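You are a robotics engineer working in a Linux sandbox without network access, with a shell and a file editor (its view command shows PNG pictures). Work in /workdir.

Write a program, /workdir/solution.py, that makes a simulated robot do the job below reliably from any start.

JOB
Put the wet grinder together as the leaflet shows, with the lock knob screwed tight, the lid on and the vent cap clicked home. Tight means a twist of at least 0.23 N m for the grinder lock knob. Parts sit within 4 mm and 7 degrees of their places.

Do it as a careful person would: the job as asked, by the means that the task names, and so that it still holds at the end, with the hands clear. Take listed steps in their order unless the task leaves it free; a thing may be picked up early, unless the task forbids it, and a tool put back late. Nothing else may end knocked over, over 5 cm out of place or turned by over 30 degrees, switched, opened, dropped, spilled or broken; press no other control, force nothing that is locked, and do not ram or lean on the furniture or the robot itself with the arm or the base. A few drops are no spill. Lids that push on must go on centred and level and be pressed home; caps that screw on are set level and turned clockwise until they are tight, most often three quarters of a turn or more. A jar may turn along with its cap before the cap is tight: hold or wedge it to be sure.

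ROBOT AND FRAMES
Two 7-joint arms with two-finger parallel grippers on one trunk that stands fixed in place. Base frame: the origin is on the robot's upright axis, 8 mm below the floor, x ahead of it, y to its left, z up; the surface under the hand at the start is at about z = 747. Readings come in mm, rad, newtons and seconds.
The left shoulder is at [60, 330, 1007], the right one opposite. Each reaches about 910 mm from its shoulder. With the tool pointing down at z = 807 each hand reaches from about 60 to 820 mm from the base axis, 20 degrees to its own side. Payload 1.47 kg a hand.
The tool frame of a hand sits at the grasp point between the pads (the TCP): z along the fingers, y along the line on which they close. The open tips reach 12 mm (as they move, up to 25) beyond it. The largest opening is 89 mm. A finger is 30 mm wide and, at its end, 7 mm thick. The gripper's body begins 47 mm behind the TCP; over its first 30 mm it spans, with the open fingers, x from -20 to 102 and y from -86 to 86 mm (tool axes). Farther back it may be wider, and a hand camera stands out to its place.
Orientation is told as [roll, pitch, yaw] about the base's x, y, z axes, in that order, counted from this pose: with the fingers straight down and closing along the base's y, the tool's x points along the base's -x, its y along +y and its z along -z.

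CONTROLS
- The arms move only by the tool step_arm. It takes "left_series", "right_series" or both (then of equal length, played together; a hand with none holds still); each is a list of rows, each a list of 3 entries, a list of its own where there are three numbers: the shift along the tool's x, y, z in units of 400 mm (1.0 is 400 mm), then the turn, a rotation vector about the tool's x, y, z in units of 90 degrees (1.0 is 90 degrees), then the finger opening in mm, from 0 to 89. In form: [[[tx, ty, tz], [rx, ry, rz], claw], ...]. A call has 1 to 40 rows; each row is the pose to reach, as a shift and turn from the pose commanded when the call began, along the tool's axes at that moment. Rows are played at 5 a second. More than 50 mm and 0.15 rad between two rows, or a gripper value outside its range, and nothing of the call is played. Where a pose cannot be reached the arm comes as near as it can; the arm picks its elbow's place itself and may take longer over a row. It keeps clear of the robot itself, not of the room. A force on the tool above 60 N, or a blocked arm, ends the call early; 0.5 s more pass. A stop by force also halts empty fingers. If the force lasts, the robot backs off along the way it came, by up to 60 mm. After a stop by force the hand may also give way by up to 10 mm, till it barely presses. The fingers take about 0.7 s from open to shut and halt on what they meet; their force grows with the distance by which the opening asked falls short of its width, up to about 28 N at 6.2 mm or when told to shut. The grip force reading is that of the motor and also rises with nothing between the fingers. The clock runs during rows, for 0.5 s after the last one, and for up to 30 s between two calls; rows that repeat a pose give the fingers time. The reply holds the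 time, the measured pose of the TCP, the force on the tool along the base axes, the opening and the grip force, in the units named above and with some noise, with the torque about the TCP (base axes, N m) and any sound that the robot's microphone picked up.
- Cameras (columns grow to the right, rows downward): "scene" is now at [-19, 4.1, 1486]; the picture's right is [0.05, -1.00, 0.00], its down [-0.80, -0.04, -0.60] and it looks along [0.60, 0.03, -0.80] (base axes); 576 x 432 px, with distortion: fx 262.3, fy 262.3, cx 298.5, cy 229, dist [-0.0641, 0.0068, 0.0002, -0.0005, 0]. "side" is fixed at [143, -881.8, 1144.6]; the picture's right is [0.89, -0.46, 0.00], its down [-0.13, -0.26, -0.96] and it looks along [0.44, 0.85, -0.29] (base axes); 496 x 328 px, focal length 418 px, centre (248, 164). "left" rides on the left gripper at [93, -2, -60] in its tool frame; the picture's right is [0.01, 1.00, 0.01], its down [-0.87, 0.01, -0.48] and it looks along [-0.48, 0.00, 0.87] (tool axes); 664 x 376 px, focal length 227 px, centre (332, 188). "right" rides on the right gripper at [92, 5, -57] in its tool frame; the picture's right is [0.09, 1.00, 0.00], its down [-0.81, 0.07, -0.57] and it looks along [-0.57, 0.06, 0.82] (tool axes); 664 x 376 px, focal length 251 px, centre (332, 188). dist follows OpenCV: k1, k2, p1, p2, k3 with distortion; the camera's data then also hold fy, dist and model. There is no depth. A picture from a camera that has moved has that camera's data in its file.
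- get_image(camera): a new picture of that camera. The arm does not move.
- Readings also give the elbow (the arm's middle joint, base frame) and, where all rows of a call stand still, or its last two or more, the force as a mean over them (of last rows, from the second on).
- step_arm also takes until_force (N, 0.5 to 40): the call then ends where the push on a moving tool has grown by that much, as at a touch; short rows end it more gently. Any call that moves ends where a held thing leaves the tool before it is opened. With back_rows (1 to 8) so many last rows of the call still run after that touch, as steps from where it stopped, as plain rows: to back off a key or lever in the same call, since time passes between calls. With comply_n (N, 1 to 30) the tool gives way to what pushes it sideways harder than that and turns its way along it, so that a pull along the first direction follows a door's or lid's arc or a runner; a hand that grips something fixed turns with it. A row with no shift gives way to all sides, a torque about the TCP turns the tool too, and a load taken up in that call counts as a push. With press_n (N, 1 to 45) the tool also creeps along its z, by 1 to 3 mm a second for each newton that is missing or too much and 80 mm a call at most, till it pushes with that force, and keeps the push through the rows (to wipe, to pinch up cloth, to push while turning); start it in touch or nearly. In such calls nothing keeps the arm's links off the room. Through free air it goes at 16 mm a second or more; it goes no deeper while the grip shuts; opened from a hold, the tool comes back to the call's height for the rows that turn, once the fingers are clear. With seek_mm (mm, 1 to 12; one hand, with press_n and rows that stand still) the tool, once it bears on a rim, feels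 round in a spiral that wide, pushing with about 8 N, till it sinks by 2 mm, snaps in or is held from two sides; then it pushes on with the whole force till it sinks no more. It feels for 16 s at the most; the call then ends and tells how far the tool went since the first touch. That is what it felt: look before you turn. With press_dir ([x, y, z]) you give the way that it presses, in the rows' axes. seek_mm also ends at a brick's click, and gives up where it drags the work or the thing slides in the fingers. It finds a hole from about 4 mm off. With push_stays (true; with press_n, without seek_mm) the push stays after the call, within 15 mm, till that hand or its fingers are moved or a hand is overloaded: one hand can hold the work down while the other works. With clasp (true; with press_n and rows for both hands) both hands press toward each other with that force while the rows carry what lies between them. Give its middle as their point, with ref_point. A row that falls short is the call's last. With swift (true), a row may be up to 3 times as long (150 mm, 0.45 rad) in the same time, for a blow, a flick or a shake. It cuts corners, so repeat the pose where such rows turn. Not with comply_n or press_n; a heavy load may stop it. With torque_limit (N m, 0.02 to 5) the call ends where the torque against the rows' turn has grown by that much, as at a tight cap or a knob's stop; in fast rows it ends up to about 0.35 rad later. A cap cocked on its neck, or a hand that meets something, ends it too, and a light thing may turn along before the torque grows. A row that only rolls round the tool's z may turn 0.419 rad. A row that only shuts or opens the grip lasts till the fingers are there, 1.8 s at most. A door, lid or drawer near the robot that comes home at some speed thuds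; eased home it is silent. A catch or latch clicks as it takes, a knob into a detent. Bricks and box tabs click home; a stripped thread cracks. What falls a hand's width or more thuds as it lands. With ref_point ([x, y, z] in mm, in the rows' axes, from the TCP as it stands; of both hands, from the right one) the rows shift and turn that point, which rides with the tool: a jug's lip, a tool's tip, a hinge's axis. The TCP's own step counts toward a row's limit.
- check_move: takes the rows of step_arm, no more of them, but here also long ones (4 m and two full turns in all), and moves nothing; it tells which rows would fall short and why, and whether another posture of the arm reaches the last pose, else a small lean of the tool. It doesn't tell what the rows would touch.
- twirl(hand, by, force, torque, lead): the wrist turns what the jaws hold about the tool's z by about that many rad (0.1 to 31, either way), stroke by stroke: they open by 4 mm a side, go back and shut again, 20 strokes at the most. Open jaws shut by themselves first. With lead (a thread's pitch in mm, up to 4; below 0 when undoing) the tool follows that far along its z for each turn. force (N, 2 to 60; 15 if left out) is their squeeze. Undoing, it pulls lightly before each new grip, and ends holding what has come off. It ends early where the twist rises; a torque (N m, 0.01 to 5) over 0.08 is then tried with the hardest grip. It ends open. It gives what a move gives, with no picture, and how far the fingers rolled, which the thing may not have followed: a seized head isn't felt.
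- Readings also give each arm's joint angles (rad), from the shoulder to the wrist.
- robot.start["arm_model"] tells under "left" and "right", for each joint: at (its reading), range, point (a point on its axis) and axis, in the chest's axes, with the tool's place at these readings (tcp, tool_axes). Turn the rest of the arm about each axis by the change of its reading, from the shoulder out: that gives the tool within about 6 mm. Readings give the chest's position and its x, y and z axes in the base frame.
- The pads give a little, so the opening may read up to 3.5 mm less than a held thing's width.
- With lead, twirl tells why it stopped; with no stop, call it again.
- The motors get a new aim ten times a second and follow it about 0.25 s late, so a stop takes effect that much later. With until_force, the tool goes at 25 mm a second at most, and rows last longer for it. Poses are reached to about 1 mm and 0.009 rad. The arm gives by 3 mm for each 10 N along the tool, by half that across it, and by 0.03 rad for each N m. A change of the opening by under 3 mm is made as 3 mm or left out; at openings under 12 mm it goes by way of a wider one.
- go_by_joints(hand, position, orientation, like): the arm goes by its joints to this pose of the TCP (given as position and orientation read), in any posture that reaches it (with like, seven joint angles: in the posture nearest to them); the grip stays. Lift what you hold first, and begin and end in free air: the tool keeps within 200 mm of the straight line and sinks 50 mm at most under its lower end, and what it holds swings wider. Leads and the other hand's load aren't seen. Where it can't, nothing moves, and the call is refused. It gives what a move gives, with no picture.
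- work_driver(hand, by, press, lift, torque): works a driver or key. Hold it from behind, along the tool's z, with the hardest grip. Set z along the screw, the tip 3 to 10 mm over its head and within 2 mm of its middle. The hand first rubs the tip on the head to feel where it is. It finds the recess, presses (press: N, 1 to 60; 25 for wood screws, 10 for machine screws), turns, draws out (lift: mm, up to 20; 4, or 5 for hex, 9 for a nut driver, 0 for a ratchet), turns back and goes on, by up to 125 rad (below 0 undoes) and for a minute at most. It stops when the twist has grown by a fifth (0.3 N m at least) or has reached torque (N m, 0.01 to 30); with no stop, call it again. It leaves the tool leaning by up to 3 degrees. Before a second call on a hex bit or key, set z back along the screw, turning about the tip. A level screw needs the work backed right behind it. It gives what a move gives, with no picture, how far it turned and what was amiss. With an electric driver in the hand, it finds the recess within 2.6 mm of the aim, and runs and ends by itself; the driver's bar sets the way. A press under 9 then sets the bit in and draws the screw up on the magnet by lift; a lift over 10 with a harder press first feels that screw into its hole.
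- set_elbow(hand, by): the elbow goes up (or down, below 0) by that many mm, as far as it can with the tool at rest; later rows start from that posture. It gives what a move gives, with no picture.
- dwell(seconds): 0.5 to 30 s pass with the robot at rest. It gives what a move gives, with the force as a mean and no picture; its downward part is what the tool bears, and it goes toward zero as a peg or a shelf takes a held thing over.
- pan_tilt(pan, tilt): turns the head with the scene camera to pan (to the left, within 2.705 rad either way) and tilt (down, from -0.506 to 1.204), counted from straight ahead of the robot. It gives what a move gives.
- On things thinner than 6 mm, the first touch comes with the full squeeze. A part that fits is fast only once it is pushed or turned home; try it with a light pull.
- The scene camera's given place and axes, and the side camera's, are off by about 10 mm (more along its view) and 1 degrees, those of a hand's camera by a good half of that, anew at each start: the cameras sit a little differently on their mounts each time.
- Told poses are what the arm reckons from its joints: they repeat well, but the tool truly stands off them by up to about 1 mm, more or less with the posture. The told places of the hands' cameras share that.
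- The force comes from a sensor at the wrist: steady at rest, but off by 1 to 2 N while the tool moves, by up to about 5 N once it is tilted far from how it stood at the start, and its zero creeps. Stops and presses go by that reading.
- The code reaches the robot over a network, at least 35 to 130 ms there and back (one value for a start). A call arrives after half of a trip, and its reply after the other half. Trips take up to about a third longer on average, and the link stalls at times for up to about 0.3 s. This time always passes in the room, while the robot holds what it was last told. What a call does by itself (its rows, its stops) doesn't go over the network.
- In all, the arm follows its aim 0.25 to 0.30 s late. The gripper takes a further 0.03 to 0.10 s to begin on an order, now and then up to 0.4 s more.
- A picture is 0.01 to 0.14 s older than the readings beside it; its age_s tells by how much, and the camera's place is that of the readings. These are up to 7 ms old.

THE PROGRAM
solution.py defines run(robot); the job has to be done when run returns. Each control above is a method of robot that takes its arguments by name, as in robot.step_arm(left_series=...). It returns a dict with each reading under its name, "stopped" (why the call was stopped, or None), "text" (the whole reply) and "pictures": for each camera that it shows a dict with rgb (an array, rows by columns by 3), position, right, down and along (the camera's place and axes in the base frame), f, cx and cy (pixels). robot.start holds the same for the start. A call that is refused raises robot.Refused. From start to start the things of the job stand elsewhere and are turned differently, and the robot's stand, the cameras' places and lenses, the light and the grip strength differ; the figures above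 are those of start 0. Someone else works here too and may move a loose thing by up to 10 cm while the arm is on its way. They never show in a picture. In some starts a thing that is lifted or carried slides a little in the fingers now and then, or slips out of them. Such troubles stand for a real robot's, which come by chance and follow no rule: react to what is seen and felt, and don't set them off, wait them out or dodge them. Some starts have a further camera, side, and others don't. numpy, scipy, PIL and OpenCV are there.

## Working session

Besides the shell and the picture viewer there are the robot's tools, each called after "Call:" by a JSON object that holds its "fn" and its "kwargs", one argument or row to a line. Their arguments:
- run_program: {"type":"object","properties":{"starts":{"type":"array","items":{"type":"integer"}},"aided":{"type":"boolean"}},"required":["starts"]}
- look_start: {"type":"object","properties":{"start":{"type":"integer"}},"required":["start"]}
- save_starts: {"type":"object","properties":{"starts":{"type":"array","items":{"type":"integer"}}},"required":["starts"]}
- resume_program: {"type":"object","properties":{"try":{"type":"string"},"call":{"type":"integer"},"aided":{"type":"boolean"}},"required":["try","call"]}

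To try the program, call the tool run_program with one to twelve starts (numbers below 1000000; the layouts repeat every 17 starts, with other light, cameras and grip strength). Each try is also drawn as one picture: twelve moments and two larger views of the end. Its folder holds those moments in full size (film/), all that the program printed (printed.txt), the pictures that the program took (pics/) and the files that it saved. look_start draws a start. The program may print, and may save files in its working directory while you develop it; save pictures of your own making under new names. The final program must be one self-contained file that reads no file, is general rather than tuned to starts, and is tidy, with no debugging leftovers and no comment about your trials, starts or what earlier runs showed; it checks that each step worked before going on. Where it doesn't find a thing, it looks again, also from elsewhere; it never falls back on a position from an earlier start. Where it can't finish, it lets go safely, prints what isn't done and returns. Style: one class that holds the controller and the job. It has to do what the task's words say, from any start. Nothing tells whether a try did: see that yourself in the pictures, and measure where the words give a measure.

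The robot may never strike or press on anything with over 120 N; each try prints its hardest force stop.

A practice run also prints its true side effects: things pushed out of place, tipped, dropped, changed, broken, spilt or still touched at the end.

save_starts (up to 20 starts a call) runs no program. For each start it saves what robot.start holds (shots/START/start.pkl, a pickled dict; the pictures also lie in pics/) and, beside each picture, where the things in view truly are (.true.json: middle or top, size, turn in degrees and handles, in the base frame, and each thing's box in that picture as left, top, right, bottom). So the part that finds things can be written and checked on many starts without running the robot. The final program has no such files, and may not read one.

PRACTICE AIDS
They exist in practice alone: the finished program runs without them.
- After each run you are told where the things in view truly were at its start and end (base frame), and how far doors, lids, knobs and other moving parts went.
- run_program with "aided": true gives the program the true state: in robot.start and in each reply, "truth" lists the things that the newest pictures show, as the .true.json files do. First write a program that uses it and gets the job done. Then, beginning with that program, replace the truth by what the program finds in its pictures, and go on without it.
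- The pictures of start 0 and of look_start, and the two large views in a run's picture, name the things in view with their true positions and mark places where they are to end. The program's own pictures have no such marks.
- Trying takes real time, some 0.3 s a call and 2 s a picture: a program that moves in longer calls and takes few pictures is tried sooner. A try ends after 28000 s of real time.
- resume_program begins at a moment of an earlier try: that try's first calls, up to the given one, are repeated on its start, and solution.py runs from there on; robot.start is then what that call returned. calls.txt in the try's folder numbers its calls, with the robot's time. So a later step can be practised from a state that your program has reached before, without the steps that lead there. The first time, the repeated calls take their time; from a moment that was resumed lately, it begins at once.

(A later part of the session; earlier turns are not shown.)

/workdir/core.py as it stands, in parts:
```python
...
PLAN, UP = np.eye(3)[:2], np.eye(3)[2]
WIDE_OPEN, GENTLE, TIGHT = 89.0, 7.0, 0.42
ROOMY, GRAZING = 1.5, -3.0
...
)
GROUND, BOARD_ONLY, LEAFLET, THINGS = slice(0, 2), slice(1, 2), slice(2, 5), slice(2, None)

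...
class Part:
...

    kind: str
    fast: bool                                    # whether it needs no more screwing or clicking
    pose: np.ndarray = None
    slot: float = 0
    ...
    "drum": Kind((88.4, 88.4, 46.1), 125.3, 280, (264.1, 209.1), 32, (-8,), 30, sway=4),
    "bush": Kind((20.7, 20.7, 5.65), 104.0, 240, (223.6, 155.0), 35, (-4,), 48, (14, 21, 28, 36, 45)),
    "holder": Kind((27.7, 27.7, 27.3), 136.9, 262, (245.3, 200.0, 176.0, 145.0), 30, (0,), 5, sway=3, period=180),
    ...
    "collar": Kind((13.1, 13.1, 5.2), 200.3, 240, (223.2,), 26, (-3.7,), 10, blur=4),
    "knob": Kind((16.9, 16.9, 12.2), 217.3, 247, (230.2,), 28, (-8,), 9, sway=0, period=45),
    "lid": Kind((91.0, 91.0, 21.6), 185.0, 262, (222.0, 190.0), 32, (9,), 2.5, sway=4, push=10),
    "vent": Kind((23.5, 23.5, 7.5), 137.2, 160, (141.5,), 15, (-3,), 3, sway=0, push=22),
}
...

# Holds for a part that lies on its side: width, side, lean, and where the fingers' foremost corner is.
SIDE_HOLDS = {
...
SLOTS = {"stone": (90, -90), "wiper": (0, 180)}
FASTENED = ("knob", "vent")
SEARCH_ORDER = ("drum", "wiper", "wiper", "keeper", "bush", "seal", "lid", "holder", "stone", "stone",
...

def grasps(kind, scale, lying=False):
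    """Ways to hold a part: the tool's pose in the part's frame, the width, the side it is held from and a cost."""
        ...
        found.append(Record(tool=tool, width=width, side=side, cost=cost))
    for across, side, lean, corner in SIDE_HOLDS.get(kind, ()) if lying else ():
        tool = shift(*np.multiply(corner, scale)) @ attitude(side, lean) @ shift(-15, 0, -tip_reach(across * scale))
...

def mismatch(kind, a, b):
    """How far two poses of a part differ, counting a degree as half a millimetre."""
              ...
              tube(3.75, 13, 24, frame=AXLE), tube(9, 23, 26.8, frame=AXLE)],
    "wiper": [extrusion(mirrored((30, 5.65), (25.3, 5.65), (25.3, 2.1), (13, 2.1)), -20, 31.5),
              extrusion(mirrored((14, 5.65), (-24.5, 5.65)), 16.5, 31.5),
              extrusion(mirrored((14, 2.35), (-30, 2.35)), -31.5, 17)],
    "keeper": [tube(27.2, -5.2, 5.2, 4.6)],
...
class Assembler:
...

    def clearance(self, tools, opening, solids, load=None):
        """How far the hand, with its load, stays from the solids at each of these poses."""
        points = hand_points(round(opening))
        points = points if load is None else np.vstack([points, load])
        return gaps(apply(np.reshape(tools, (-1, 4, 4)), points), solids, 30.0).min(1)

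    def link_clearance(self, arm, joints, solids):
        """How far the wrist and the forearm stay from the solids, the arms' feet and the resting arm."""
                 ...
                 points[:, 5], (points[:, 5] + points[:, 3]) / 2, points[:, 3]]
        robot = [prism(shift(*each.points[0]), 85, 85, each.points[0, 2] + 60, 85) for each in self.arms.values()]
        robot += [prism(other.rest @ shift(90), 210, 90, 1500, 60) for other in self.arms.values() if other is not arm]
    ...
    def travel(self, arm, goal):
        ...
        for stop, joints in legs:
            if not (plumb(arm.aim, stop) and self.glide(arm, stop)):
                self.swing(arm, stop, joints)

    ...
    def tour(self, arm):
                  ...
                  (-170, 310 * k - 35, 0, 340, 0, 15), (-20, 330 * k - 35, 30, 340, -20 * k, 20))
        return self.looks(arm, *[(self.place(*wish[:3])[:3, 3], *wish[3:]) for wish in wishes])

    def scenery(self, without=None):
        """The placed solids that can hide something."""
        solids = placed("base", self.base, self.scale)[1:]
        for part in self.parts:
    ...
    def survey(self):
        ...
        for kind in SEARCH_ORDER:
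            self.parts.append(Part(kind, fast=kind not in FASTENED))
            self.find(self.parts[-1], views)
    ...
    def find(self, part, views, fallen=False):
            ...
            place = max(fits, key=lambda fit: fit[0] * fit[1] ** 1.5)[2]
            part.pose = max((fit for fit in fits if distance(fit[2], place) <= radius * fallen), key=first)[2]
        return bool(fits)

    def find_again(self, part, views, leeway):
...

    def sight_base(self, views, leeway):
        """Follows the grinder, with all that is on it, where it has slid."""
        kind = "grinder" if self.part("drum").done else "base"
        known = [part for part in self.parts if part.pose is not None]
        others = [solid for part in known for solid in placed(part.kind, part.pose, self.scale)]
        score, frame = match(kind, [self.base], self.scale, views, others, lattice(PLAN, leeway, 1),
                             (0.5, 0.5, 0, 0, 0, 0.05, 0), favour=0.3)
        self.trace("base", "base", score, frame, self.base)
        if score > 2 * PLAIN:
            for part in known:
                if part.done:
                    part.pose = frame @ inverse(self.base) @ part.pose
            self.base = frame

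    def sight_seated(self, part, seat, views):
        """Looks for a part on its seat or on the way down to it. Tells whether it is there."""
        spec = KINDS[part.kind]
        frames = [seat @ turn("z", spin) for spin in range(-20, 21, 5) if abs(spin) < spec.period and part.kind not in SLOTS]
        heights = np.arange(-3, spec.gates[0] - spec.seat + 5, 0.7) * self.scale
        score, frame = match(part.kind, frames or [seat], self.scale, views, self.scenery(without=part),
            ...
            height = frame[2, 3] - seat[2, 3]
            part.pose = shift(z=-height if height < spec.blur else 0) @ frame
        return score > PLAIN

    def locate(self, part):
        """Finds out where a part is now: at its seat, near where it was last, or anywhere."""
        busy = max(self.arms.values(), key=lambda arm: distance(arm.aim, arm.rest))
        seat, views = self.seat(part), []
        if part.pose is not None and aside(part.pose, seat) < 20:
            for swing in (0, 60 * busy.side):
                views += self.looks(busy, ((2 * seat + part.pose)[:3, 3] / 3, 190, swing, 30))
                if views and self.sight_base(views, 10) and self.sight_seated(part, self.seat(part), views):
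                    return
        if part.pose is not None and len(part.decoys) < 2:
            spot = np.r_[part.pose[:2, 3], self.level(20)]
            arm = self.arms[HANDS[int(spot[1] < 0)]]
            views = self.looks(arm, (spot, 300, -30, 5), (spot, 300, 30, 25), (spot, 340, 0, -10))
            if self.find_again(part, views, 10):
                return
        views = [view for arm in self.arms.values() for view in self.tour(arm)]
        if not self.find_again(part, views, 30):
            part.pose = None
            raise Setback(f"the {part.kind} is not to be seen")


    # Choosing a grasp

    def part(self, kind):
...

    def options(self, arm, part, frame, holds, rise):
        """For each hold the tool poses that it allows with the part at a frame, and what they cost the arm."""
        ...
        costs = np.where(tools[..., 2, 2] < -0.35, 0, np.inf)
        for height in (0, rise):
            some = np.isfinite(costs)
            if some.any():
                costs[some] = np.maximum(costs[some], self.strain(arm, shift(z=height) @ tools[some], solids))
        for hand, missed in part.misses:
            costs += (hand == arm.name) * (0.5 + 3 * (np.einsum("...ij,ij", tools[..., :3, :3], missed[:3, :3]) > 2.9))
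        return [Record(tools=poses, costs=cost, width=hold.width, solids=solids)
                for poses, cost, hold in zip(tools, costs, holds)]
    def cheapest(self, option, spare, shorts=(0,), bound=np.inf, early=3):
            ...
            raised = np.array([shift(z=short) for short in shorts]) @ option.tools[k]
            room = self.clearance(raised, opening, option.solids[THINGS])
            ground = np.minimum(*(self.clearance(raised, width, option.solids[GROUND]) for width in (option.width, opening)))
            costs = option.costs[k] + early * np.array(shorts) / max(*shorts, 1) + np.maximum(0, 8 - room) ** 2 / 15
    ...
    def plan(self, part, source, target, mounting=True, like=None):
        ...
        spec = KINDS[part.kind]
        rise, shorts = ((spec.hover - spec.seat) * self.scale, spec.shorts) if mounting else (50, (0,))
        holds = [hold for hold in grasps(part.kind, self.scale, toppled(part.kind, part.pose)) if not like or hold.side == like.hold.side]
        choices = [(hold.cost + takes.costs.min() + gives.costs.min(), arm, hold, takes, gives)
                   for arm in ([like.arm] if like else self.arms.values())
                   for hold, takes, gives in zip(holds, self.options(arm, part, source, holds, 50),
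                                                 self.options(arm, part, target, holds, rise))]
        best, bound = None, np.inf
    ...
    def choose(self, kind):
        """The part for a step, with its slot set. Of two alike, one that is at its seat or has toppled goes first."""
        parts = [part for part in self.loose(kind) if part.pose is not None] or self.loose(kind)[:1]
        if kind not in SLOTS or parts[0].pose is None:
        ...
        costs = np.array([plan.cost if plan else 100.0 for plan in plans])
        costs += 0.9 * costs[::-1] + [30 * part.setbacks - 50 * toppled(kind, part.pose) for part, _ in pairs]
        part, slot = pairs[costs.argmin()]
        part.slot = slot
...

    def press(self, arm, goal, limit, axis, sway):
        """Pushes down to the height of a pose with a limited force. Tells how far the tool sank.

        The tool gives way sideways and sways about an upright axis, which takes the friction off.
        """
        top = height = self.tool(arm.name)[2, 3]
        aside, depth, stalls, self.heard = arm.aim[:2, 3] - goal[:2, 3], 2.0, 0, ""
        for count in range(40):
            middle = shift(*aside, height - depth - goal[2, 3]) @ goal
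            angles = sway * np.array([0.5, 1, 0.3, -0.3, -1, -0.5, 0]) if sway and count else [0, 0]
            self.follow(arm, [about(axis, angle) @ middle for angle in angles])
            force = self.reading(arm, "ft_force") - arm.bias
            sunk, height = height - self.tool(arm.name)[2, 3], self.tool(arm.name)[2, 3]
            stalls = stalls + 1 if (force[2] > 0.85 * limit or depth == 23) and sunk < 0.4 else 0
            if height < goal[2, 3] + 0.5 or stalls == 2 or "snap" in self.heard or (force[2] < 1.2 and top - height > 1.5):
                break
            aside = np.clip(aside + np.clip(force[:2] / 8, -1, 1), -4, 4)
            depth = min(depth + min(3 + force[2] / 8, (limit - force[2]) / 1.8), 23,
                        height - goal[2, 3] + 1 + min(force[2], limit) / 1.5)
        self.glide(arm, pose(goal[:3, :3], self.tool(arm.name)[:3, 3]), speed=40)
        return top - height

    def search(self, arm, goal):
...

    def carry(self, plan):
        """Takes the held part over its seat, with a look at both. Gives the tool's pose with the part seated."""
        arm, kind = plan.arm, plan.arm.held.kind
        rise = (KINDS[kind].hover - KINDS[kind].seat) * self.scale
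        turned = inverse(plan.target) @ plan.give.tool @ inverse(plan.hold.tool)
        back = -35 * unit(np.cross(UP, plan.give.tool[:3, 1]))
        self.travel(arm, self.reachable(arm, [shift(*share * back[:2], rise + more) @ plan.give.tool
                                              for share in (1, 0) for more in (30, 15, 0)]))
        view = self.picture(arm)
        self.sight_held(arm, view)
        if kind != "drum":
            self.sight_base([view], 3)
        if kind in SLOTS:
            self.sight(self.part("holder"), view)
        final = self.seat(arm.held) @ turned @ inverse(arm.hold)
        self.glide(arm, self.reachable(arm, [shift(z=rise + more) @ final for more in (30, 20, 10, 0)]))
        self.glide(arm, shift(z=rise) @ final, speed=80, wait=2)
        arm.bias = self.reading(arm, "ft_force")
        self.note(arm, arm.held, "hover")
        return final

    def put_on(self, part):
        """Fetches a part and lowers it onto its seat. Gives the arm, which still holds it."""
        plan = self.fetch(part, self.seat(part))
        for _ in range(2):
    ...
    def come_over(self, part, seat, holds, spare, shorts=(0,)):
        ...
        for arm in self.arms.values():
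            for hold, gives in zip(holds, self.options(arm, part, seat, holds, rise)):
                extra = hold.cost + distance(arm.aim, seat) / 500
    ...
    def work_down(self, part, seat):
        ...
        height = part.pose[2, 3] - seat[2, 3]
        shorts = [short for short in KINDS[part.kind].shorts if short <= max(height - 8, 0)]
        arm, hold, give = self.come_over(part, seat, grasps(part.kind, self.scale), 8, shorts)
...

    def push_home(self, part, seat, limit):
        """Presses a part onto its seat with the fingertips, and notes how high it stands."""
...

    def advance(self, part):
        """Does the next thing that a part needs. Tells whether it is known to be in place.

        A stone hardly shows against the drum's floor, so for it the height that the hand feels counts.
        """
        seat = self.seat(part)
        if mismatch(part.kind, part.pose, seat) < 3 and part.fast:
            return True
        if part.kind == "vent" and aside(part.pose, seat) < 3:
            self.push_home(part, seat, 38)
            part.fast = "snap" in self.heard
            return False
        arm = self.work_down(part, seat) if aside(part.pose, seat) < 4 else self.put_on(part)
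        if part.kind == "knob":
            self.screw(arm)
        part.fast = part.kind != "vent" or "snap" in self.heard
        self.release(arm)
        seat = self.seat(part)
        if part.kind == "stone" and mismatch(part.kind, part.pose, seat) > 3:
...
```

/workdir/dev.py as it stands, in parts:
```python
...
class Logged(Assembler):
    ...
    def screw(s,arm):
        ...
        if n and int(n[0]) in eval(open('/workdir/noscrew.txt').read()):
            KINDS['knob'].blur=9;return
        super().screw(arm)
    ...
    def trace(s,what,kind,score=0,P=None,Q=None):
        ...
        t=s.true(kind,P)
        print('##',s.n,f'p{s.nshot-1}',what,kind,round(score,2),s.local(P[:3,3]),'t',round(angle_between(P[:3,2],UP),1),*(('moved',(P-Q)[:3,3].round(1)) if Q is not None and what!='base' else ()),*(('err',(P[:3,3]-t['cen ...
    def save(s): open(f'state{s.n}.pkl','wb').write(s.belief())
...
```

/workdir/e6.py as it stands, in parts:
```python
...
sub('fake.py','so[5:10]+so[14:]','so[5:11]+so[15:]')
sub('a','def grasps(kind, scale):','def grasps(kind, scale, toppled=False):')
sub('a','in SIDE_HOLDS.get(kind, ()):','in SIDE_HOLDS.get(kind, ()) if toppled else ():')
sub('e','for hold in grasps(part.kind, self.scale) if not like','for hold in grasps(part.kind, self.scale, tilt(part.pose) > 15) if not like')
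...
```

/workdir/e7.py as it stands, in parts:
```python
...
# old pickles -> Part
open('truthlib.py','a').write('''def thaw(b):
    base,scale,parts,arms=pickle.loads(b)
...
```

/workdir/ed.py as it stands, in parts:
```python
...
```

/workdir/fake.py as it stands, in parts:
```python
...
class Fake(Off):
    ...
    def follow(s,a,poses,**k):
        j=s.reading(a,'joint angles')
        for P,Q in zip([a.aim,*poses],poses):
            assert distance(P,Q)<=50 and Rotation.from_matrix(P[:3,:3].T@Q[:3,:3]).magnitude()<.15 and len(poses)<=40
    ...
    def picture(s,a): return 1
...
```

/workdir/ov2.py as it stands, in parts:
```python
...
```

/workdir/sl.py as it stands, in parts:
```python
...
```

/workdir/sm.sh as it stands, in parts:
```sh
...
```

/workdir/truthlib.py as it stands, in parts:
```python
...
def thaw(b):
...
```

```bash
cd /workdir && grep -h "out of reach" runs/02[2-6]*/log.txt | sed -E "s/F \[.*\{/{/; s/approached as far as the arm can//" | cut -c1-260; cat > t38.py <<'E'
from t20 import *
A=Off(R);arm=A.arms['left']
for p,az in(((668,89,921),-111),((668,89,900),-121),((710,10,829),-97),((710,10,806),-107)):
    T=shift(*p)@attitude(az,60);j,ok=postures(arm,T);print(j.round(2),ok)
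print(arm.limits.round(2).tolist())
E
python t38.py; ./sm.sh 026_start12 "== .* wiper" "lifted|base base|sight" | sed '/== .* keeper/,$d' | cut -c1-140;./sm.sh 026_start9 "== .* wiper" "lifted|base base|sight" | sed '/== .* keeper/,$d' | cut -c1-140 | tail -7
```

```text
995 1474.7 step_ l [664.5  11.8 995.9] az -117 lean 25 roll -0 {'left hand out of reach, ': 'row 1 (row 1: the arm is stretched; short by 2.0 mm and 0.07 rad)'}
56 106.5 step_ r [488.   36.7 942.8] az -163 lean 30 roll -6 {'right hand out of reach, ': 'row 3 (row 3: the arm is stretched; short by 6.0 mm and 0.052 rad)'}
87 153.5 step_ l [512.7  16.9 907.3] az 125 lean 38 roll 16 {'left hand out of reach, ': 'row 5 (row 5: joint 7 at its end (1 is at the shoulder); short by 14.0 mm and 0.087 rad)'}
104 178.1 step_ l [513.4 204.5 959.1] az 155 lean 53 roll -11 {'left hand out of reach, ': 'row 4 (row 4: the arm is stretched; short by 3.0 mm and 0.017 rad)'}
450 763.9 step_ r [ 809.4  -30.6 1028.4] az -8 lean 35 roll 0 {'right hand out of reach, ': 'row 2 (row 2: the arm is stretched; short by 13.0 mm and 0.0 rad)', 'stops so far': '7, the hardest at 96 N'}
488 849.4 step_ l [ 799.   -24.2 1030.6] az -8 lean 35 roll -0 {'left hand out of reach, ': 'row 2 (row 2: the arm is stretched; short by 9.0 mm and 0.0 rad)', 'stops so far': '7, the hardest at 96 N'}
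533 939.6 step_ r [ 808.4  -27.4 1028.2] az -7 lean 35 roll -0 {'right hand out of reach, ': 'row 2 (row 2: the arm is stretched; short by 13.0 mm and 0.0 rad)', 'stops so far': '7, the hardest at 96 N'}
71 138.0 step_ l [668.6  89.  906.9] az -116 lean 60 roll -0 {'left hand out of reach, ': 'row 7 (row 7: joint 4 at its end (1 is at the shoulder); short by 2.0 mm and 0.087 rad)'}
76 155.2 step_ l [711.8   9.6 821.9] az -102 lean 61 roll 0 {'left hand out of reach, ': 'row 7 (row 7: joint 4 at its end (1 is at the shoulder); short by 2.0 mm and 0.087 rad)'}
204 347.9 step_ r [333.8 151.8 862.1] az -3 lean 56 roll -1 {'right hand out of reach, ': 'row 5 (row 5: the arm would meet the other arm; short by 25.0 mm and 0.0 rad)'}
228 379.7 step_ r [289.9  75.5 896.5] az -60 lean 45 roll -13 {'right hand out of reach, ': 'row 1 (row 1: the arm would meet the other arm; short by 25.0 mm and 0.017 rad)'}
476 882.4 step_ r [ 717.2   27.8 1018.6] az -7 lean 20 roll 0 {'right hand out of reach, ': 'row 1 (row 1: the arm is stretched; short by 8.0 mm and 0.0 rad)'}
[[-0.05  0.96  0.21  1.01  0.82  1.56 -2.02]] [ True]
[[-0.01  1.36  0.34  0.4   0.63  1.85 -1.91]] [False]
[[ 0.05  1.11  0.28  1.04  0.9   1.15 -1.98]] [ True]
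[[ 0.11  1.5   0.32  0.4   0.72  1.48 -1.86]] [False]
[[-3.05, 3.05], [-2.02, 2.06], [-3.05, 3.05], [-0.05, 3.16], [-3.05, 3.05], [-1.66, 3.11], [-3.05, 3.05]]
--- /workdir/runs/026_start12
== 636 wiper sim 945.0 real 2271 calls 2056
658 p60 held wiper 0.36 [-84. -1.3 248.] t 0.2 moved [-1.5 -0.2 -0.2] err [-0.8 -0.1 -0.7] tilt 1 yaw 6.6 -173.0
660 wiper hover [-48.3 -0.4 219.2] err [-0.1 0.5 -0.4] tilt 1 yaw -174.0
667 wiper lowered True 0.1/0 r az 6 lean 10 roll 0 [-48.3 -0.8 132.7] err [0. 0.1 -0.5] tilt 1 yaw -174.0
675 p61 seated wiper 0.27 [-48.4 -0.3 132.4] t 0.0 moved [0. 0. -0.2] err [-0.3 -0. 0.2] tilt 2 yaw 5.7 -175.0
== 675 wiper sim 996.6 real 2340 calls 2121
706 p67 held wiper 0.36 [40.1 -1.3 242.] t 0.2 moved [-8.2 -0.8 -6.4] err [-3.5 -0.5 -6.9] tilt 1 yaw -174.5 5.0
708 wiper hover [48. -1.2 219.4] err [-2.9 -0.7 -6.2] tilt 1 yaw 5.0
756 wiper lowered True 3.7/0 l az 5 lean 5 roll 0 [44.3 0.9 136.3] err [-2.9 -1. -6.8] tilt 1 yaw 6.0
764 p68 seated wiper 0.22 [47.9 -1.2 128.6] t 0.0 moved [0. 0.1 -4.1] err [-0.1 -3.5 -4.7] tilt 2 yaw -167.3 8.0
771 wiper lowered True 1.5/0 l az 5 lean 5 roll 0 [48.2 -1.5 134.] err [0.2 0.1 0.8] tilt 1 yaw 6.0
779 p69 seated wiper 0.3 [47.9 -1.2 132.8] t 0.0 moved [0. 0. 0.2] err [-0.1 0.4 -0.4] tilt 2 yaw -176.9 5.0
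357 wiper hover [47.8 1. 219.2] err [-0.8 -0.9 0.6] tilt 0 yaw 0.0
361 wiper lowered True 0.9/0 l az -0 lean 10 roll -0 [48.1 0.6 133.5] err [-0.5 -0.3 -0.] tilt 0 yaw 0.0
369 p46 seated wiper 0.35 [47.7 1.1 140.1] t 0.1 moved [-0. -0.1 7.7] err [0.3 0.7 7.7] tilt 2 yaw 178.5 -1.0
382 wiper lowered True 8.2/0 l az -0 lean 5 roll 0 [48.5 0.5 140.9] err [0.1 0. 8.5] tilt 1 yaw 0.0
390 p47 seated wiper 0.34 [47.8 1. 136.1] t 0.0 moved [-0. -0.2 3.6] err [0.3 0.6 3.6] tilt 2 yaw 177.3 -2.0
398 wiper lowered True 4.8/0 l az -0 lean 5 roll 0 [48. 1. 137.4] err [0.6 -0.3 4.9] tilt 2 yaw 0.0
406 p48 seated wiper 0.45 [47.7 1. 132.3] t 0.0 moved [-0.1 -0.1 -0.3] err [0.3 -0.2 -0.3] tilt 2 yaw 179.0 0.0
```

```bash
cd /workdir && cat > t39.py <<'E'
import re,glob,sys,numpy as np
np.set_printoptions(precision=1,suppress=True)
for f in sorted(glob.glob(f'runs/{sys.argv[1]}*/log.txt')):
    for l in open(f):
        m=re.match(r'## (\d+) p(\d+) held (\w+) (\S+) .*moved \[(.*?)\] err \[(.*?)\] tilt (\d+)',l)
        if m:
            mv,e=(np.array(x.split(),float) for x in m.group(5,6))
            if np.linalg.norm(e-mv)>3.3 or np.linalg.norm(e)>3.3 or 4<int(m[7])<85: print(f.split('/')[1],m[2],m[3],m[4],'before',e-mv,'after',e,'tilt',m[7])
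E
python t39.py '02[4-6]'; ./sm.sh 026_start12 "== 675" "lifted" | head -9 | cut -c1-130;  python ov2.py 026_start12:wiper:67 026_start12:wiper:66 026_start9:wiper:46 026_start8:wiper:51
```

```text
024_start0 22 drum 0.16 before [ 0.1 -0.5  7.7] after [-2.6  2.3  7.7] tilt 0
024_start0 23 drum 0.13 before [-1.6  1.6 11.7] after [-4.   4.  11.7] tilt 0
024_start0 29 drum 0.26 before [0.4 0.2 4.8] after [1.7 0.2 4.8] tilt 3
024_start0 59 spring 0.17 before [ 1.3 -0.2  1.3] after [4.3 1.5 1.3] tilt 0
024_start0 72 knob 0.28 before [ 0.8 -0.7 -3. ] after [ 1.1 -0.9 -3. ] tilt 5
024_start4 30 bush 0.25 before [-1.1 -1.9  1.3] after [-2.6 -5.2  1.2] tilt 1
024_start4 31 bush 0.26 before [-2.  -4.4  0.1] after [1.  2.1 0.1] tilt 6
025_start14 28 drum 0.21 before [ 1.3 -0.2  4.2] after [ 0.7 -0.2 -0.8] tilt 1
025_start7 23 coupling 0.17 before [-0.9  2.2 -5.7] after [-0.9  2.1 -6.2] tilt 16
026_start1 30 drum 0.28 before [ 0.6 -0.7 -1.2] after [ 1.7 -1.4 -2.5] tilt 1
026_start1 74 wiper 0.16 before [ 2.8  0.4 -1.3] after [ 2.8  0.4 -1.8] tilt 0
026_start12 67 wiper 0.36 before [ 4.7  0.3 -0.5] after [-3.5 -0.5 -6.9] tilt 1
026_start5 42 stone 0.25 before [-0.7  3.5  1.7] after [-0.5  2.6  1.2] tilt 90
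026_start6 41 wiper 0.39 before [ 3.2 -0.3 -0.8] after [ 3.  -0.3 -1.6] tilt 1
026_start7 18 coupling 0.42 before [0.5 0.7 3.2] after [ 0.3 -0.2 -1.3] tilt 5
026_start9 23 drum 0.34 before [-0.8 -0.5  6.4] after [ 0.  -0.5  1.4] tilt 3
--- /workdir/runs/026_start12
== 675 wiper sim 996.6 real 2340 calls 2121
681 p62 sight wiper 0.47 [-150.6 -79.2 31.5] t 0.8 err [-0.5 0.1 0.2] tilt 1 yaw 6.6 -174.0
685 p63 sight wiper 0.41 [-150.7 -79.4 31.5] t 0.8 err [-0.6 -0. 0.2] tilt 1 yaw 6.3 -174.0
688 p64 sight wiper 0.41 [-154. -79.2 31.5] t 0.5 err [-4.1 -0.2 0.2] tilt 1 yaw 5.7 -174.0
693 p65 sight wiper 0.38 [-153.2 -79.3 31.5] t 0.4 err [-3.2 -0.3 0.2] tilt 1 yaw 6.5 -174.0
696 p66 sight wiper 0.36 [-153.8 -79.6 31.5] t 0.5 err [-3.7 -0.6 0.2] tilt 1 yaw 6.7 -174.0
706 p67 held wiper 0.36 [40.1 -1.3 242.] t 0.2 moved [-8.2 -0.8 -6.4] err [-3.5 -0.5 -6.9] tilt 1 yaw -174.5 5.0
706 p67 base base 0.34 [2.5 0.6 0.] t 0.0
```

View /workdir/v/a.png

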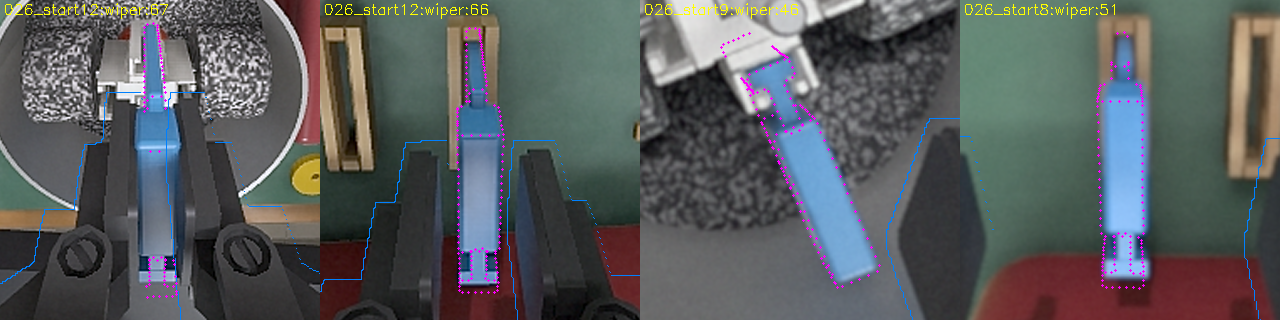

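```bash
cd /workdir && cat > t40.py <<'E'
from t20 import *
from vlib import overlay
from mont import mont
ims=[];lab=[]
for a in sys.argv[1:]:
    run,k,n=a.split(':');c=next(c for c in shots(run) if c['i']==int(n));A,arm,v=setup(c)
    P=min([true_pose(t,A.base,A.scale)[1] for t in c['truth'] if NAMES.get(t['name'])==k],key=lambda P:np.linalg.norm((P-v.tool)[:3,3]))
    ims.append(overlay(v,[(k,P,A.scale)],size=480,margin=8));lab.append(a)
mont(ims,3,'v/a.png',lab)
E
python - <<'E'
from t20 import *
L=[]
for run in runs(['026_start7','026_start8','026_start1']):
    for c in shots(run):
        if c['i']<12: continue
        for t in c['truth']:
            if NAMES.get(t['name'])=='wiper' and t['tilt']<2 and t['centre'][2]<800:
                d=np.array(c['position'])-t['centre'];u=turn('z',-t['yaw'])[:3,:3]@unit(d)
                x=-d@np.array(c['along']);px=(-d@np.array(c['right'])/x,-d@np.array(c['down'])/x)
                if abs(u[1])>.55 and abs(px[0])<1 and -.6<px[1]<.15: L.append((round(np.linalg.norm(d)),run,c['i'],u.round(1)))
print(*sorted(L,key=first)[:6],sep='\n')
E
```

```text
(281, '026_start1', 21, array([-0.2, -0.7,  0.7]))
(283, '026_start1', 20, array([-0.2, -0.7,  0.7]))
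(301, '026_start1', 26, array([-0.2, -0.7,  0.7]))
(312, '026_start1', 21, array([-0.3, -0.7,  0.6]))
(314, '026_start1', 20, array([-0.3, -0.7,  0.6]))
(315, '026_start12', 20, array([-0.3, -0.7,  0.7]))
```

```bash
cd /workdir && cat > t41.py <<'E'
from t20 import *
import core
D=[]
for run in runs(['026']):
    ids={int(m.group(1)):m.group(2) for l in open(f'runs/{run}/log.txt') if (m:=re.match(r'## \d+ p(\d+) (sight|held|seated) wiper',l))}
    for c in shots(run):
        if c['i'] in ids:
            A,arm,v=setup(c)
            t=min([t for t in c['truth'] if NAMES.get(t['name'])=='wiper'],key=lambda t:np.linalg.norm(t['centre']-v.tool[:3,3]))
            if t['tilt']<3:
                P=true_pose(t,A.base,A.scale)[1];side=int((inverse(P)@v.camera)[0,3]<0)
                D.append((ids[c['i']]+str(side),P,A.scale,v))
G={}
for d in D: G.setdefault(d[0],[]).append(d)
G={k:L[::max(1,len(L)//8)] for k,L in G.items()};print({k:len(L) for k,L in G.items()})
def shape(xe=30,xn=25.3,zt=31.5,xb=14,xa=-24.5,zb=31.5,zl=16.5,xk=-30):
    core.SHAPES['wiper']=[extrusion(mirrored((xe, 5.65), (xn, 5.65), (xn, 2.1), (xb-1, 2.1)), -20, zt),
              extrusion(mirrored((xb, 5.65), (xa, 5.65)), zl, zb),
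              extrusion(mirrored((xb, 2.35), (xk, 2.35)), -31.5, zl+.5)]
def score(p):
    shape(**p);out={}
    for k,L in G.items():
        R=[]
        for _,P,s,v in L:
            sh=lattice(P[:3,:2].T,2,.5);sc=support('wiper',P,s,[v],[],sh);R.append((sc.max(),sh[sc.argmax()]@P[:3,0]))
        out[k]=np.mean(R,0)
    return np.mean([o[0] for o in out.values()]),out
p=dict(xe=30,xn=25.3,zt=31.5,xb=14,xa=-24.5,zb=31.5,zl=16.5,xk=-30);best,o=score(p);print(best,{k:v.round(2).tolist() for k,v in o.items()})
for step in(3,2,1,1,.5):
    for ks in [[k] for k in p]+[['xe','xn'],['xe','xn','zt']]:
        for sg in(1,-1):
            q=dict(p)
            for k in ks: q[k]+=sg*step
            s,oo=score(q)
            if s>best+.001: best,p,o=s,q,oo;break
print(best,p,{k:v.round(2).tolist() for k,v in o.items()})
E
timeout 550 python t41.py
```

```text
{'sight0': 12, 'held0': 9, 'seated1': 10, 'sight1': 8, 'held1': 11, 'seated0': 10}
0.3383185920637657 {'sight0': [0.44, 1.17], 'held0': [0.36, 0.89], 'seated1': [0.23, -0.1], 'sight1': [0.43, -0.56], 'held1': [0.25, -0.41], 'seated0': [0.32, 0.7]}
0.38740701242555703 {'xe': 30, 'xn': 25.3, 'zt': 27.5, 'xb': 14, 'xa': -24.5, 'zb': 30.5, 'zl': 15.5, 'xk': -27.5} {'sight0': [0.47, 0.38], 'held0': [0.42, 0.22], 'seated1': [0.27, 0.6], 'sight1': [0.49, -0.0], 'held1': [0.33, -0.23], 'seated0': [0.35, -0.05]}
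```

```bash
cd /workdir && cat > e1.py <<'E'
from ed import *
sub('b','''(13, 2.1)), -20, 31.5),''','''(13, 2.1)), -20, 27.5),''')
sub('b','''(-24.5, 5.65)), 16.5, 31.5),''','''(-24.5, 5.65)), 15.5, 30.5),''')
sub('b','''(-30, 2.35)), -31.5, 17)],''','''(-27.5, 2.35)), -31.5, 16)],''')
sub('a','48, (14, 21, 28, 36, 45)),','48, (14, 21, 28, 36, 45), blur=22),')
sub('a','28, (-8,), 9, sway=0','28, (-8,), 11, sway=0')
sub('a','3, sway=0, push=22),','3, sway=3, blur=4),')
sub('a','WIDE_OPEN, GENTLE, TIGHT = 89.0, 7.0, 0.42','WIDE_OPEN, GENTLE, FIRM, TIGHT = 89.0, 7.0, 44.0, 0.42')
sub('a','GROUND, BOARD_ONLY, LEAFLET, THINGS = slice(0, 2), slice(1, 2), slice(2, 5), slice(2, None)','GROUND, BOARD_ONLY, LEAFLET, CRADLES, THINGS = slice(0, 2), slice(1, 2), slice(2, 5), slice(11, 15), slice(2, None)')
sub('a','# Holds for a part that lies on its side:','# Holds for a part that lies on its side or is hemmed in:')
sub('a','def grasps(kind, scale, lying=False):','def grasps(kind, scale):')
sub('a','SIDE_HOLDS.get(kind, ()) if lying else ():','SIDE_HOLDS.get(kind, ()):')
sub('a','''def mismatch(kind, a, b):''','''def righted(kind, frame):
    """A pose without the slight lean of a wiper, which the fingers take out as they shut on its top."""
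    if kind != "wiper" or tilt(frame) > 10:
        return frame
    return shift(*apply(frame, 25 * UP)[0, :2], frame[2, 3]) @ turn("z", heading(frame))


def mismatch(kind, a, b):''')
sub('a','''    fast: bool                                    # whether it needs no more screwing or clicking
''','''    fastenings: int                               # how many more times it is to be screwed or pressed
''')
method('c','clearance','''    def clearance(self, tools, opening, solids, load=None):
        """How far the hand, with its load, stays from the solids at each of these poses. Its body counts as padded."""
        points = hand_points(round(opening))
        points = points if load is None else np.vstack([points, load])
        padding = np.clip(-1 - points[:, 2] / 10, 0, 4)
        return (gaps(apply(np.reshape(tools, (-1, 4, 4)), points), solids, 34.0) - padding).min(1)
''')
sub('c','85, 85, each.points[0, 2] + 60, 85)','115, 115, each.points[0, 2] + 60, 115)')
sub('c','''            if not (plumb(arm.aim, stop) and self.glide(arm, stop)):
''','''            near = distance(arm.aim, stop) < 60 and abs(joints - self.reading(arm, "joint angles")).max() < 0.4
            if not ((near or plumb(arm.aim, stop)) and self.glide(arm, stop, speed=80 if near else 150)):
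''')
sub('d','placed("base", self.base, self.scale)[1:]','placed("base", self.base, self.scale)')
sub('d','Part(kind, fast=kind not in FASTENED)','Part(kind, FASTENINGS.get(kind, 0))')
sub('a','FASTENED = ("knob", "vent")','FASTENINGS = {"knob": 1, "vent": 3}')
sub('d','''<= radius * fallen), key=first)[2]
''','''<= radius * fallen), key=first)[2]
            part.pose = righted(part.kind, part.pose)
''')
method('d','find_again','''    def find_again(self, part, views):
        """Searches the views for a part that has moved or toppled, and for its twin if that was close to it."""
        twins = [twin for twin in self.loose(part.kind) if twin is not part and twin.pose is not None
                 and part.pose is not None and aside(twin.pose, part.pose) < 80]
        for twin in twins:
            twin.pose = None
        return [self.find(each, views, fallen=True) for each in (part, *twins)][0]
''')
method('d','sight','''    def sight(self, part, view, least=PLAIN):
        """Fits the pose of a part that is at rest to a view from close by. Tells whether it shows there."""
        spins = [angle for angle in range(-15, 16, 3) if abs(angle) < KINDS[part.kind].period]
        leans, spread = [0], LEVEL if tilt(part.pose) < 0.8 else (5, 5, 0.1, 0.5, 0.5, 8, 0)
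        if part.kind == "wiper":
            leans, spread = [-8, -4, 0, 4, 8], LEANING
        frames = [about(part.pose[:3, 3], spin) @ part.pose @ turn("x", lean) for spin in spins for lean in leans]
        score, frame = match(part.kind, frames, self.scale, [view], self.scenery(without=part), lattice(PLAN, 8, 1), spread)
        self.trace("sight", part.kind, score, frame)
        if score > least and angle_between((view.camera - frame)[:3, 3], UP) < 58:
            part.pose = righted(part.kind, frame)
        return score > least
''')
method('d','sight_base','''    def sight_base(self, views, leeway):
        """Follows the grinder, with all that is on it, where it has slid or turned."""
        known = [part for part in self.parts if part.pose is not None]
        others = [solid for part in known for solid in placed(part.kind, part.pose, self.scale)]
        drum = self.part("drum")
        kind = "grinder" if drum in known and distance(drum.pose, self.seat(drum)) < 20 else "base"
        fits = []
        for angle in (0, -2, 2):
            score, frame = match(kind, [self.base @ turn("z", angle)], self.scale, views, others, lattice(PLAN, leeway, 1),
                                 (0.5, 0.5, 0, 0, 0, 0.1, 0), favour=0.3)
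            fits.append((score * (0.92 if angle else 1), frame))
        score, frame = max(fits, key=first)
        self.trace("base", "base", score, frame, self.base)
        if score > 2 * PLAIN:
            for part in known:
                if part.done:
                    part.pose = frame @ inverse(self.base) @ part.pose
            self.base = frame
''')
sub('d','shift(z=-height if height < spec.blur else 0)','shift(z=-height if -4 < height < spec.blur else 0)')
method('d','locate','''    def locate(self, part):
        """Finds out where a part is now: at its seat, near where it was last, or anywhere."""
        busy = max(self.arms.values(), key=lambda arm: distance(arm.aim, arm.rest))
        seat, views, seen = self.seat(part), [], False
        for swing in (0, 60 * busy.side) if part.pose is not None and aside(part.pose, seat) < 20 else ():
            views += self.looks(busy, ((2 * seat + part.pose)[:3, 3] / 3, 190, swing, 30))
            if views:
                self.sight_base(views, 6)
                seen = self.sight_seated(part, self.seat(part), views)
            if seen and self.seated(part):
                return
        if not seen and part.pose is not None and len(part.decoys) < 2:
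            spot = np.r_[part.pose[:2, 3], self.level(20)]
            arm = self.arms[HANDS[int(spot[1] < 0)]]
            views = self.looks(arm, (spot, 300, -30, 5), (spot, 300, 30, 25), (spot, 340, 0, -10))
            seen = views and self.find_again(part, views)
        if not seen:
            views = [view for arm in self.arms.values() for view in self.tour(arm)]
            self.sight_base(views, 30)
            if not self.find_again(part, views):
                part.pose = None
                raise Setback(f"the {part.kind} is not to be seen")
''')
sub('d','''        return self.looks(arm, *[(self.place(*wish[:3])[:3, 3], *wish[3:]) for wish in wishes])
''','''        views = self.looks(arm, *[(self.place(*wish[:3])[:3, 3], *wish[3:]) for wish in wishes])
        if not views:
            raise Setback(f"the {arm.name} hand gets no view of the table")
        return views
''')
sub('e','''    def options(self, arm, part, frame, holds, rise):''','''    def seated(self, part):
        return mismatch(part.kind, part.pose, self.seat(part)) < 3

    def options(self, arm, part, frame, holds, rise, sway=0):''')
sub('e','''        for height in (0, rise):
''','''        sways = np.array([about(frame[:3, 3], angle) for angle in {-sway, sway}])
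        for move in (*sways, shift(z=rise)):
''')
sub('e','shift(z=height) @ tools[some], solids))','move @ tools[some], solids))')
sub('e','width=hold.width, solids=solids)','width=hold.width, solids=solids, sways=sways)')
sub('e','''            room = self.clearance(raised, opening, option.solids[THINGS])
''','''            room = np.min([self.clearance(sway @ raised, opening, option.solids[THINGS]) for sway in option.sways], 0)
''')
sub('e','''        rise, shorts = ((spec.hover - spec.seat) * self.scale, spec.shorts) if mounting else (50, (0,))
        holds = [hold for hold in grasps(part.kind, self.scale, toppled(part.kind, part.pose)) if not like or hold.side == like.hold.side]
''','''        rise, sway, shorts = ((spec.hover - spec.seat) * self.scale, spec.sway, spec.shorts) if mounting else (50, 0, (0,))
        holds = [hold for hold in grasps(part.kind, self.scale) if not like or hold.side == like.hold.side]
''')
sub('e','self.options(arm, part, target, holds, rise))]','self.options(arm, part, target, holds, rise, sway))]')
sub('e','self.options(arm, part, seat, holds, rise)):','self.options(arm, part, seat, holds, rise, spec.sway)):')
sub('e','''Of two alike, one that is at its seat or has toppled goes first."""''','''

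        Of two alike, one that is at its seat, has toppled or stands outside its cradle goes first.
        """''')
sub('e','with its slot set. \n','with its slot set.\n')
sub('e','''        costs += 0.9 * costs[::-1] + [30 * part.setbacks - 50 * toppled(kind, part.pose) for part, _ in pairs]
''','''        cradled = gaps(np.array([part.pose[:3, 3] * (1, 1, 0) for part, _ in pairs]), self.solids()[CRADLES]) < -3
        costs += 0.9 * costs[::-1] + 5 * cradled + [30 * part.setbacks - 50 * toppled(kind, part.pose) for part, _ in pairs]
''')
method('e','press','''    def press(self, arm, goal, limit, axis, sway):
        """Pushes down to the height of a pose with a limited force. Tells how far the tool sank.

        The tool gives way sideways and sways about an upright axis, which takes the friction off.
        """
        top = height = self.tool(arm.name)[2, 3]
        drift, depth, stalls = arm.aim[:2, 3] - goal[:2, 3], 2.0, 0
        for count in range(40):
            middle = shift(*drift, height - depth - goal[2, 3]) @ goal
            angles = sway * np.array([0.5, 1, 0.3, -0.3, -1, -0.5, 0]) if sway and count else [0, 0]
            played = self.follow(arm, [about(axis, angle) @ middle for angle in angles])
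            force = self.reading(arm, "ft_force") - arm.bias
            sunk, height = height - self.tool(arm.name)[2, 3], self.tool(arm.name)[2, 3]
            stalls = stalls + 1 if (force[2] > 0.85 * limit or depth == 23) and sunk < 0.4 else 0
            if not played or height < goal[2, 3] + 0.5 or stalls == 2 or (force[2] < 1.2 and top - height > 1.5):
                break
            drift = np.clip(drift + np.clip(force[:2] / 8, -1, 1), -4, 4)
            depth = min(depth + min(3 + force[2] / 8, (limit - force[2]) / 1.8), 23,
                        height - goal[2, 3] + 1 + min(force[2], limit) / 1.5)
        self.glide(arm, pose(goal[:3, :3], self.tool(arm.name)[:3, 3]), speed=40)
        return top - height if played else 0
''')
method('e','pick','''    def unmoved(self, arm, part, planned, leeway):
        """Looks at a part from close by. Tells whether it lies about as it was thought to."""
        if not self.sight(part, self.picture(arm)):
            part.decoys.append(part.pose)
            raise Setback(f"the {part.kind} is not where it was")
        return mismatch(part.kind, planned, part.pose) < leeway

    def pick(self, part, seat):
        """Picks a part up for its seat, as it is last seen from close by. Gives the plan."""
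        for leeway in (3, 4, 5, 7):
            plan, planned = self.plan(part, part.pose, seat) or self.stopover(part, seat), part.pose
            arm, grasp = plan.arm, inverse(planned) @ plan.take.tool
            part.tried = [(arm.name, plan.take.tool), (arm.name, plan.give.tool)]
            opening = plan.hold.width + KINDS[part.kind].spare
            self.glide(arm, arm.aim, claw=max(opening, 60))
            self.travel(arm, shift(z=50) @ plan.take.tool)
            if self.unmoved(arm, part, planned, leeway):
                self.glide(arm, shift(z=25) @ unspun(part.kind, part.pose, planned) @ grasp, speed=60, claw=opening, wait=1)
                if self.unmoved(arm, part, planned, leeway):
                    self.reach_down(arm, part, unspun(part.kind, part.pose, planned) @ grasp)
                    self.seize(arm, part, plan.hold)
                    self.lift(arm)
                    return plan
            self.rise(arm)
        raise Setback(f"the {part.kind} does not stay in one place")
''')
method('e','carry','''    def carry(self, plan):
        """Takes the held part over its seat, with a look at both. Gives the tool's pose with the part seated."""
        arm, kind, holder = plan.arm, plan.arm.held.kind, self.part("holder")
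        rise = (KINDS[kind].hover - KINDS[kind].seat) * self.scale
        turned = inverse(plan.target) @ plan.give.tool @ inverse(plan.hold.tool)
        back = -35 * unit(np.cross(UP, plan.give.tool[:3, 1]))
        lookout = self.reachable(arm, [shift(*share * back[:2], rise + more) @ plan.give.tool
                                       for share in (1, 0) for more in (30, 15, 0)])
        self.travel(arm, lookout)
        view = self.picture(arm)
        self.sight_held(arm, view)
        if kind != "drum":
            self.sight_base([view], 4)
        if kind in SLOTS and not self.sight(holder, view, 2 * PLAIN):
            for view in self.looks(arm, (holder.pose[:3, 3], 240, 0, 5)):
                self.sight(holder, view, 2 * PLAIN)
            self.travel(arm, lookout)
        final = self.seat(arm.held) @ turned @ inverse(arm.hold)
        self.glide(arm, self.reachable(arm, [shift(z=rise + more) @ final for more in (30, 20, 10, 0)]))
        self.glide(arm, shift(z=rise) @ final, speed=80, wait=2)
        arm.bias = self.reading(arm, "ft_force")
        self.note(arm, arm.held, "hover")
        return final
''')
sub('e','if short <= max(height - 8, 0)]','if short <= height - 8] or [0]')
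method('e','push_home','''    def push_home(self, part):
        """Presses a part onto its seat with the fingertips, firmly if it is to click, and notes how high it stands."""
        top, seat = KINDS[part.kind].half[2] * self.scale, self.seat(part)
        holds = [Record(tool=shift(z=top) @ attitude(side, lean) @ shift(15, 0, -tip_reach(0)),
                        width=0, cost=((lean - 20) / 15) ** 2) for lean in range(5, 50, 5) for side in (0, 180)]
        arm, _, give = self.come_over(part, seat, holds, 0)
        if self.glide(arm, shift(z=12) @ give.tool, speed=25, until_force=3):
            self.glide(arm, shift(z=-8) @ give.tool, speed=8, until_force=2.5)
        if arm.aim[2, 3] > give.tool[2, 3] + 2.5:
            self.press(arm, shift(z=-8) @ give.tool, GENTLE, seat[:3, 3], 0)
        if part.fastenings:
            self.heard = ""
            self.glide(arm, arm.aim, wait=14, press_n=FIRM, press_dir=(-arm.aim[2, :3]).tolist())
            part.fastenings = 0 if "snap" in self.heard else part.fastenings - 1
        part.pose = shift(z=self.tool(arm.name)[2, 3] - give.tool[2, 3]) @ seat
        self.note(arm, part, f"pushed {(part.pose - seat)[2, 3]:.1f} {self.heard}")
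        self.nudge(arm, 50 * UP, speed=60, wait=1)
        arm.aim = self.tool(arm.name)
        self.rise(arm)
''')
method('e','advance','''    def advance(self, part):
        """Does the next thing that a part needs. Tells whether it is known to be in place.

        A stone hardly shows against the drum's floor, so for it the height that the hand feels counts.
        """
        if self.seated(part) and not part.fastenings:
            return True
        if not (part.kind == "vent" and self.seated(part)):
            threaded = aside(part.pose, self.seat(part)) < 4 and part.kind not in ("vent", "lid")
            arm = self.work_down(part, self.seat(part)) if threaded else self.put_on(part)
            if part.kind == "knob":
                self.screw(arm)
                part.fastenings = 0
            self.release(arm)
        if part.kind == "vent" or (part.kind == "stone" and not self.seated(part)):
            self.push_home(part)
        return part.kind == "stone" and -6 < (part.pose - self.seat(part))[2, 3] < 3.5
''')
sub('dev.py',"KINDS['knob'].blur=9","KINDS['knob'].blur=13")
sub('dev.py',"if t and kind in('holder','stone','wiper') else ()),file","if t and kind in('holder','stone','wiper') else ()),*(('dyaw',round(heading(P@inverse(Q)),1)) if what=='base' else ()),file")
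sub('truthlib.py',"    for p in parts:\n        if not hasattr(p,'slot')","    for p in parts:\n        if not hasattr(p,'fastenings'): p.fastenings=0 if p.fast else FASTENINGS[p.kind]\n        if not hasattr(p,'slot')")
sub('fake.py',"def sight(s,*a): pass","def sight(s,*a): return True")
sub('fake.py',"        j=s.reading(a,'joint angles')\n        for P,Q","        j=s.reading(a,'joint angles');s.heard='snap'\n        for P,Q")
sub('fake.py',"    def screw(s,a):","    def push_home(s,p): super().push_home(p);p.pose=s.seat(p)\n    def screw(s,a):")
E
python e1.py && python build.py && export OMP_NUM_THREADS=1 && (python fake.py real 0 1 2 3 4 5 6 7 > v/b1.txt 2>&1 & python fake.py real 8 9 10 11 12 13 14 15 > v/b2.txt 2>&1; wait); cat v/b1.txt v/b2.txt | cut -c1-260
```

```text
Still running in the background as job /tmp/bash_jobs.1000/edf7d3b88fcd (pid 8355).
```

```bash
cd /workdir; cat /tmp/bash_jobs.1000/edf7d3b88fcd/rc 2>/dev/null; cat /tmp/bash_jobs.1000/edf7d3b88fcd/stderr | tail -5; cat v/b1.txt v/b2.txt | cut -c1-260; ps aux | grep fake.py | head -3; tail -22 fake.py
```

```text
0 [660.   6.] ok [] 0 seaL60 couL45+36 druL40 busL40+21 holL40 stoL0 stoR0 wipL5 wipL15 keeR30 sprR28 colR25 knoL25 stroke135 venR10 lidR30
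4 [617.  20.] ok [] 0 seaL60 couL45+36 druL40 busL-30+45 holL40 stoL0 stoR0 wipR10 wipL5 keeR30 sprR28 colR25 knoR28 stroke135 venR10 lidR30
10 [587. 136.] ok [] 0 seaL50+70 seaL60 couR45+48 druL40 busL40+28 holL40 stoL0 stoL0 wipL15 wipL10 keeL25 sprR28 colL25 knoL28 stroke135 venL15 lidR30
14 [591.  95.] ok [] 0 seaL50+70 seaL60 couL45+48 druL40 busL40+28 holL40 stoL0 stoL0 wipL10 wipL10 keeR30 sprR28 colR25 knoR28 stroke135 venR15 lidR30
11 [626.  68.] ok [] 0 seaL50+70 seaL60 couL45+36 druL40 busR40+21 holL40 stoL0 stoL0 wipL5 wipR15 keeL30 sprR25 colR25 knoR28 stroke135 venR10 lidR30
12 [581.  63.] ok [] 0 seaL50+70 seaL60 couL45+48 druL40 busL40+28 holR40 stoL0 stoL0 wipR15 wipL10 keeR30 sprR28 colR26 knoR28 stroke135 venR10 lidR30
13 [663.  76.] ok [] 0 seaL60 couL40+36 druL40 busR40+21 holL40 stoL10+12 stoL0 wipR10 wipL10 keeR30 sprR28 colR35 knoR20 stroke90 venR15 lidR30
15 [708.  -5.] ok [] 0 seaL60 couL45+36 druL40 busL40+21 holR40 stoR0/6+6 stoL0/-6+6 wipR15 PIVOT wipL25+8 keeR30 sprR35 colR40 knoR28 stroke90 venR10 lidR30
8 [658.  36.] ok [] 0 seaL60 couL45+48 druL40 busL40+28 holL40 stoL0 stoR0 wipL5 wipL10 keeR30 sprR28 colR25 knoR28 stroke90 venR10 lidR30
9 [589.  46.] ok [] 0 seaL50+70 seaL60 couR50+36 druL40 busR40+28 holL40 stoL0 stoL0 wipL10 wipR15 keeR30 sprR28 colR25 knoR28 stroke135 venL10 lidR30
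8 of 8
            if k not in('stone','wiper','drum','lid') and g.random()<.08: y=g.uniform(-460,365)
            b=(abs(np.array([x,y])-BOARD[:2,3])-BOARD_HALF).max()
            if 0<b<h[0]:
                if k not in('drum','lid'): continue
                b=0
            P=A.place(x,y,h[2]+TABLE*(b>0))@turn('z',a);pts=apply(P,A.skin(k));so=A.solids()
            if P[0,3]>285 and gaps(np.c_[pts[:,:2],np.full(len(pts),A.level(-20))],so[5:11]+so[15:] if k in ys else so[2:]).min()>13: break
        p.pose=P
    return pickle.dumps((A.base,A.scale,A.parts,A.arms))
def one(a):
    n,b=a;A=Fake(b or layout(n));o=io.StringIO()
    with contextlib.redirect_stdout(o): A.work()
    t=o.getvalue();return n,A.base[:2,3].round(),'ok' if 'together' in t else 'FAIL',A.out,t.count('left out'),' '.join(A.info)
if __name__=='__main__':
    from multiprocessing import Pool
    verbose=sys.argv[1]=='real' or ',' in sys.argv[1]
    jobs=[j for j in real().items() if len(sys.argv)<3 or j[0] in sys.argv[2:]] if sys.argv[1]=='real' else [(n,None) for n in (eval(sys.argv[1]) if verbose else range(int(sys.argv[1]),int(sys.argv[2])))]
    good=0
    for r in Pool(2).imap(one,jobs):
        good+=r[2]=='ok'
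        if verbose or r[3] or r[4] or r[2]!='ok': print(*r[:6 if verbose else 5],flush=True)
    print(good,'of',len(jobs))
```

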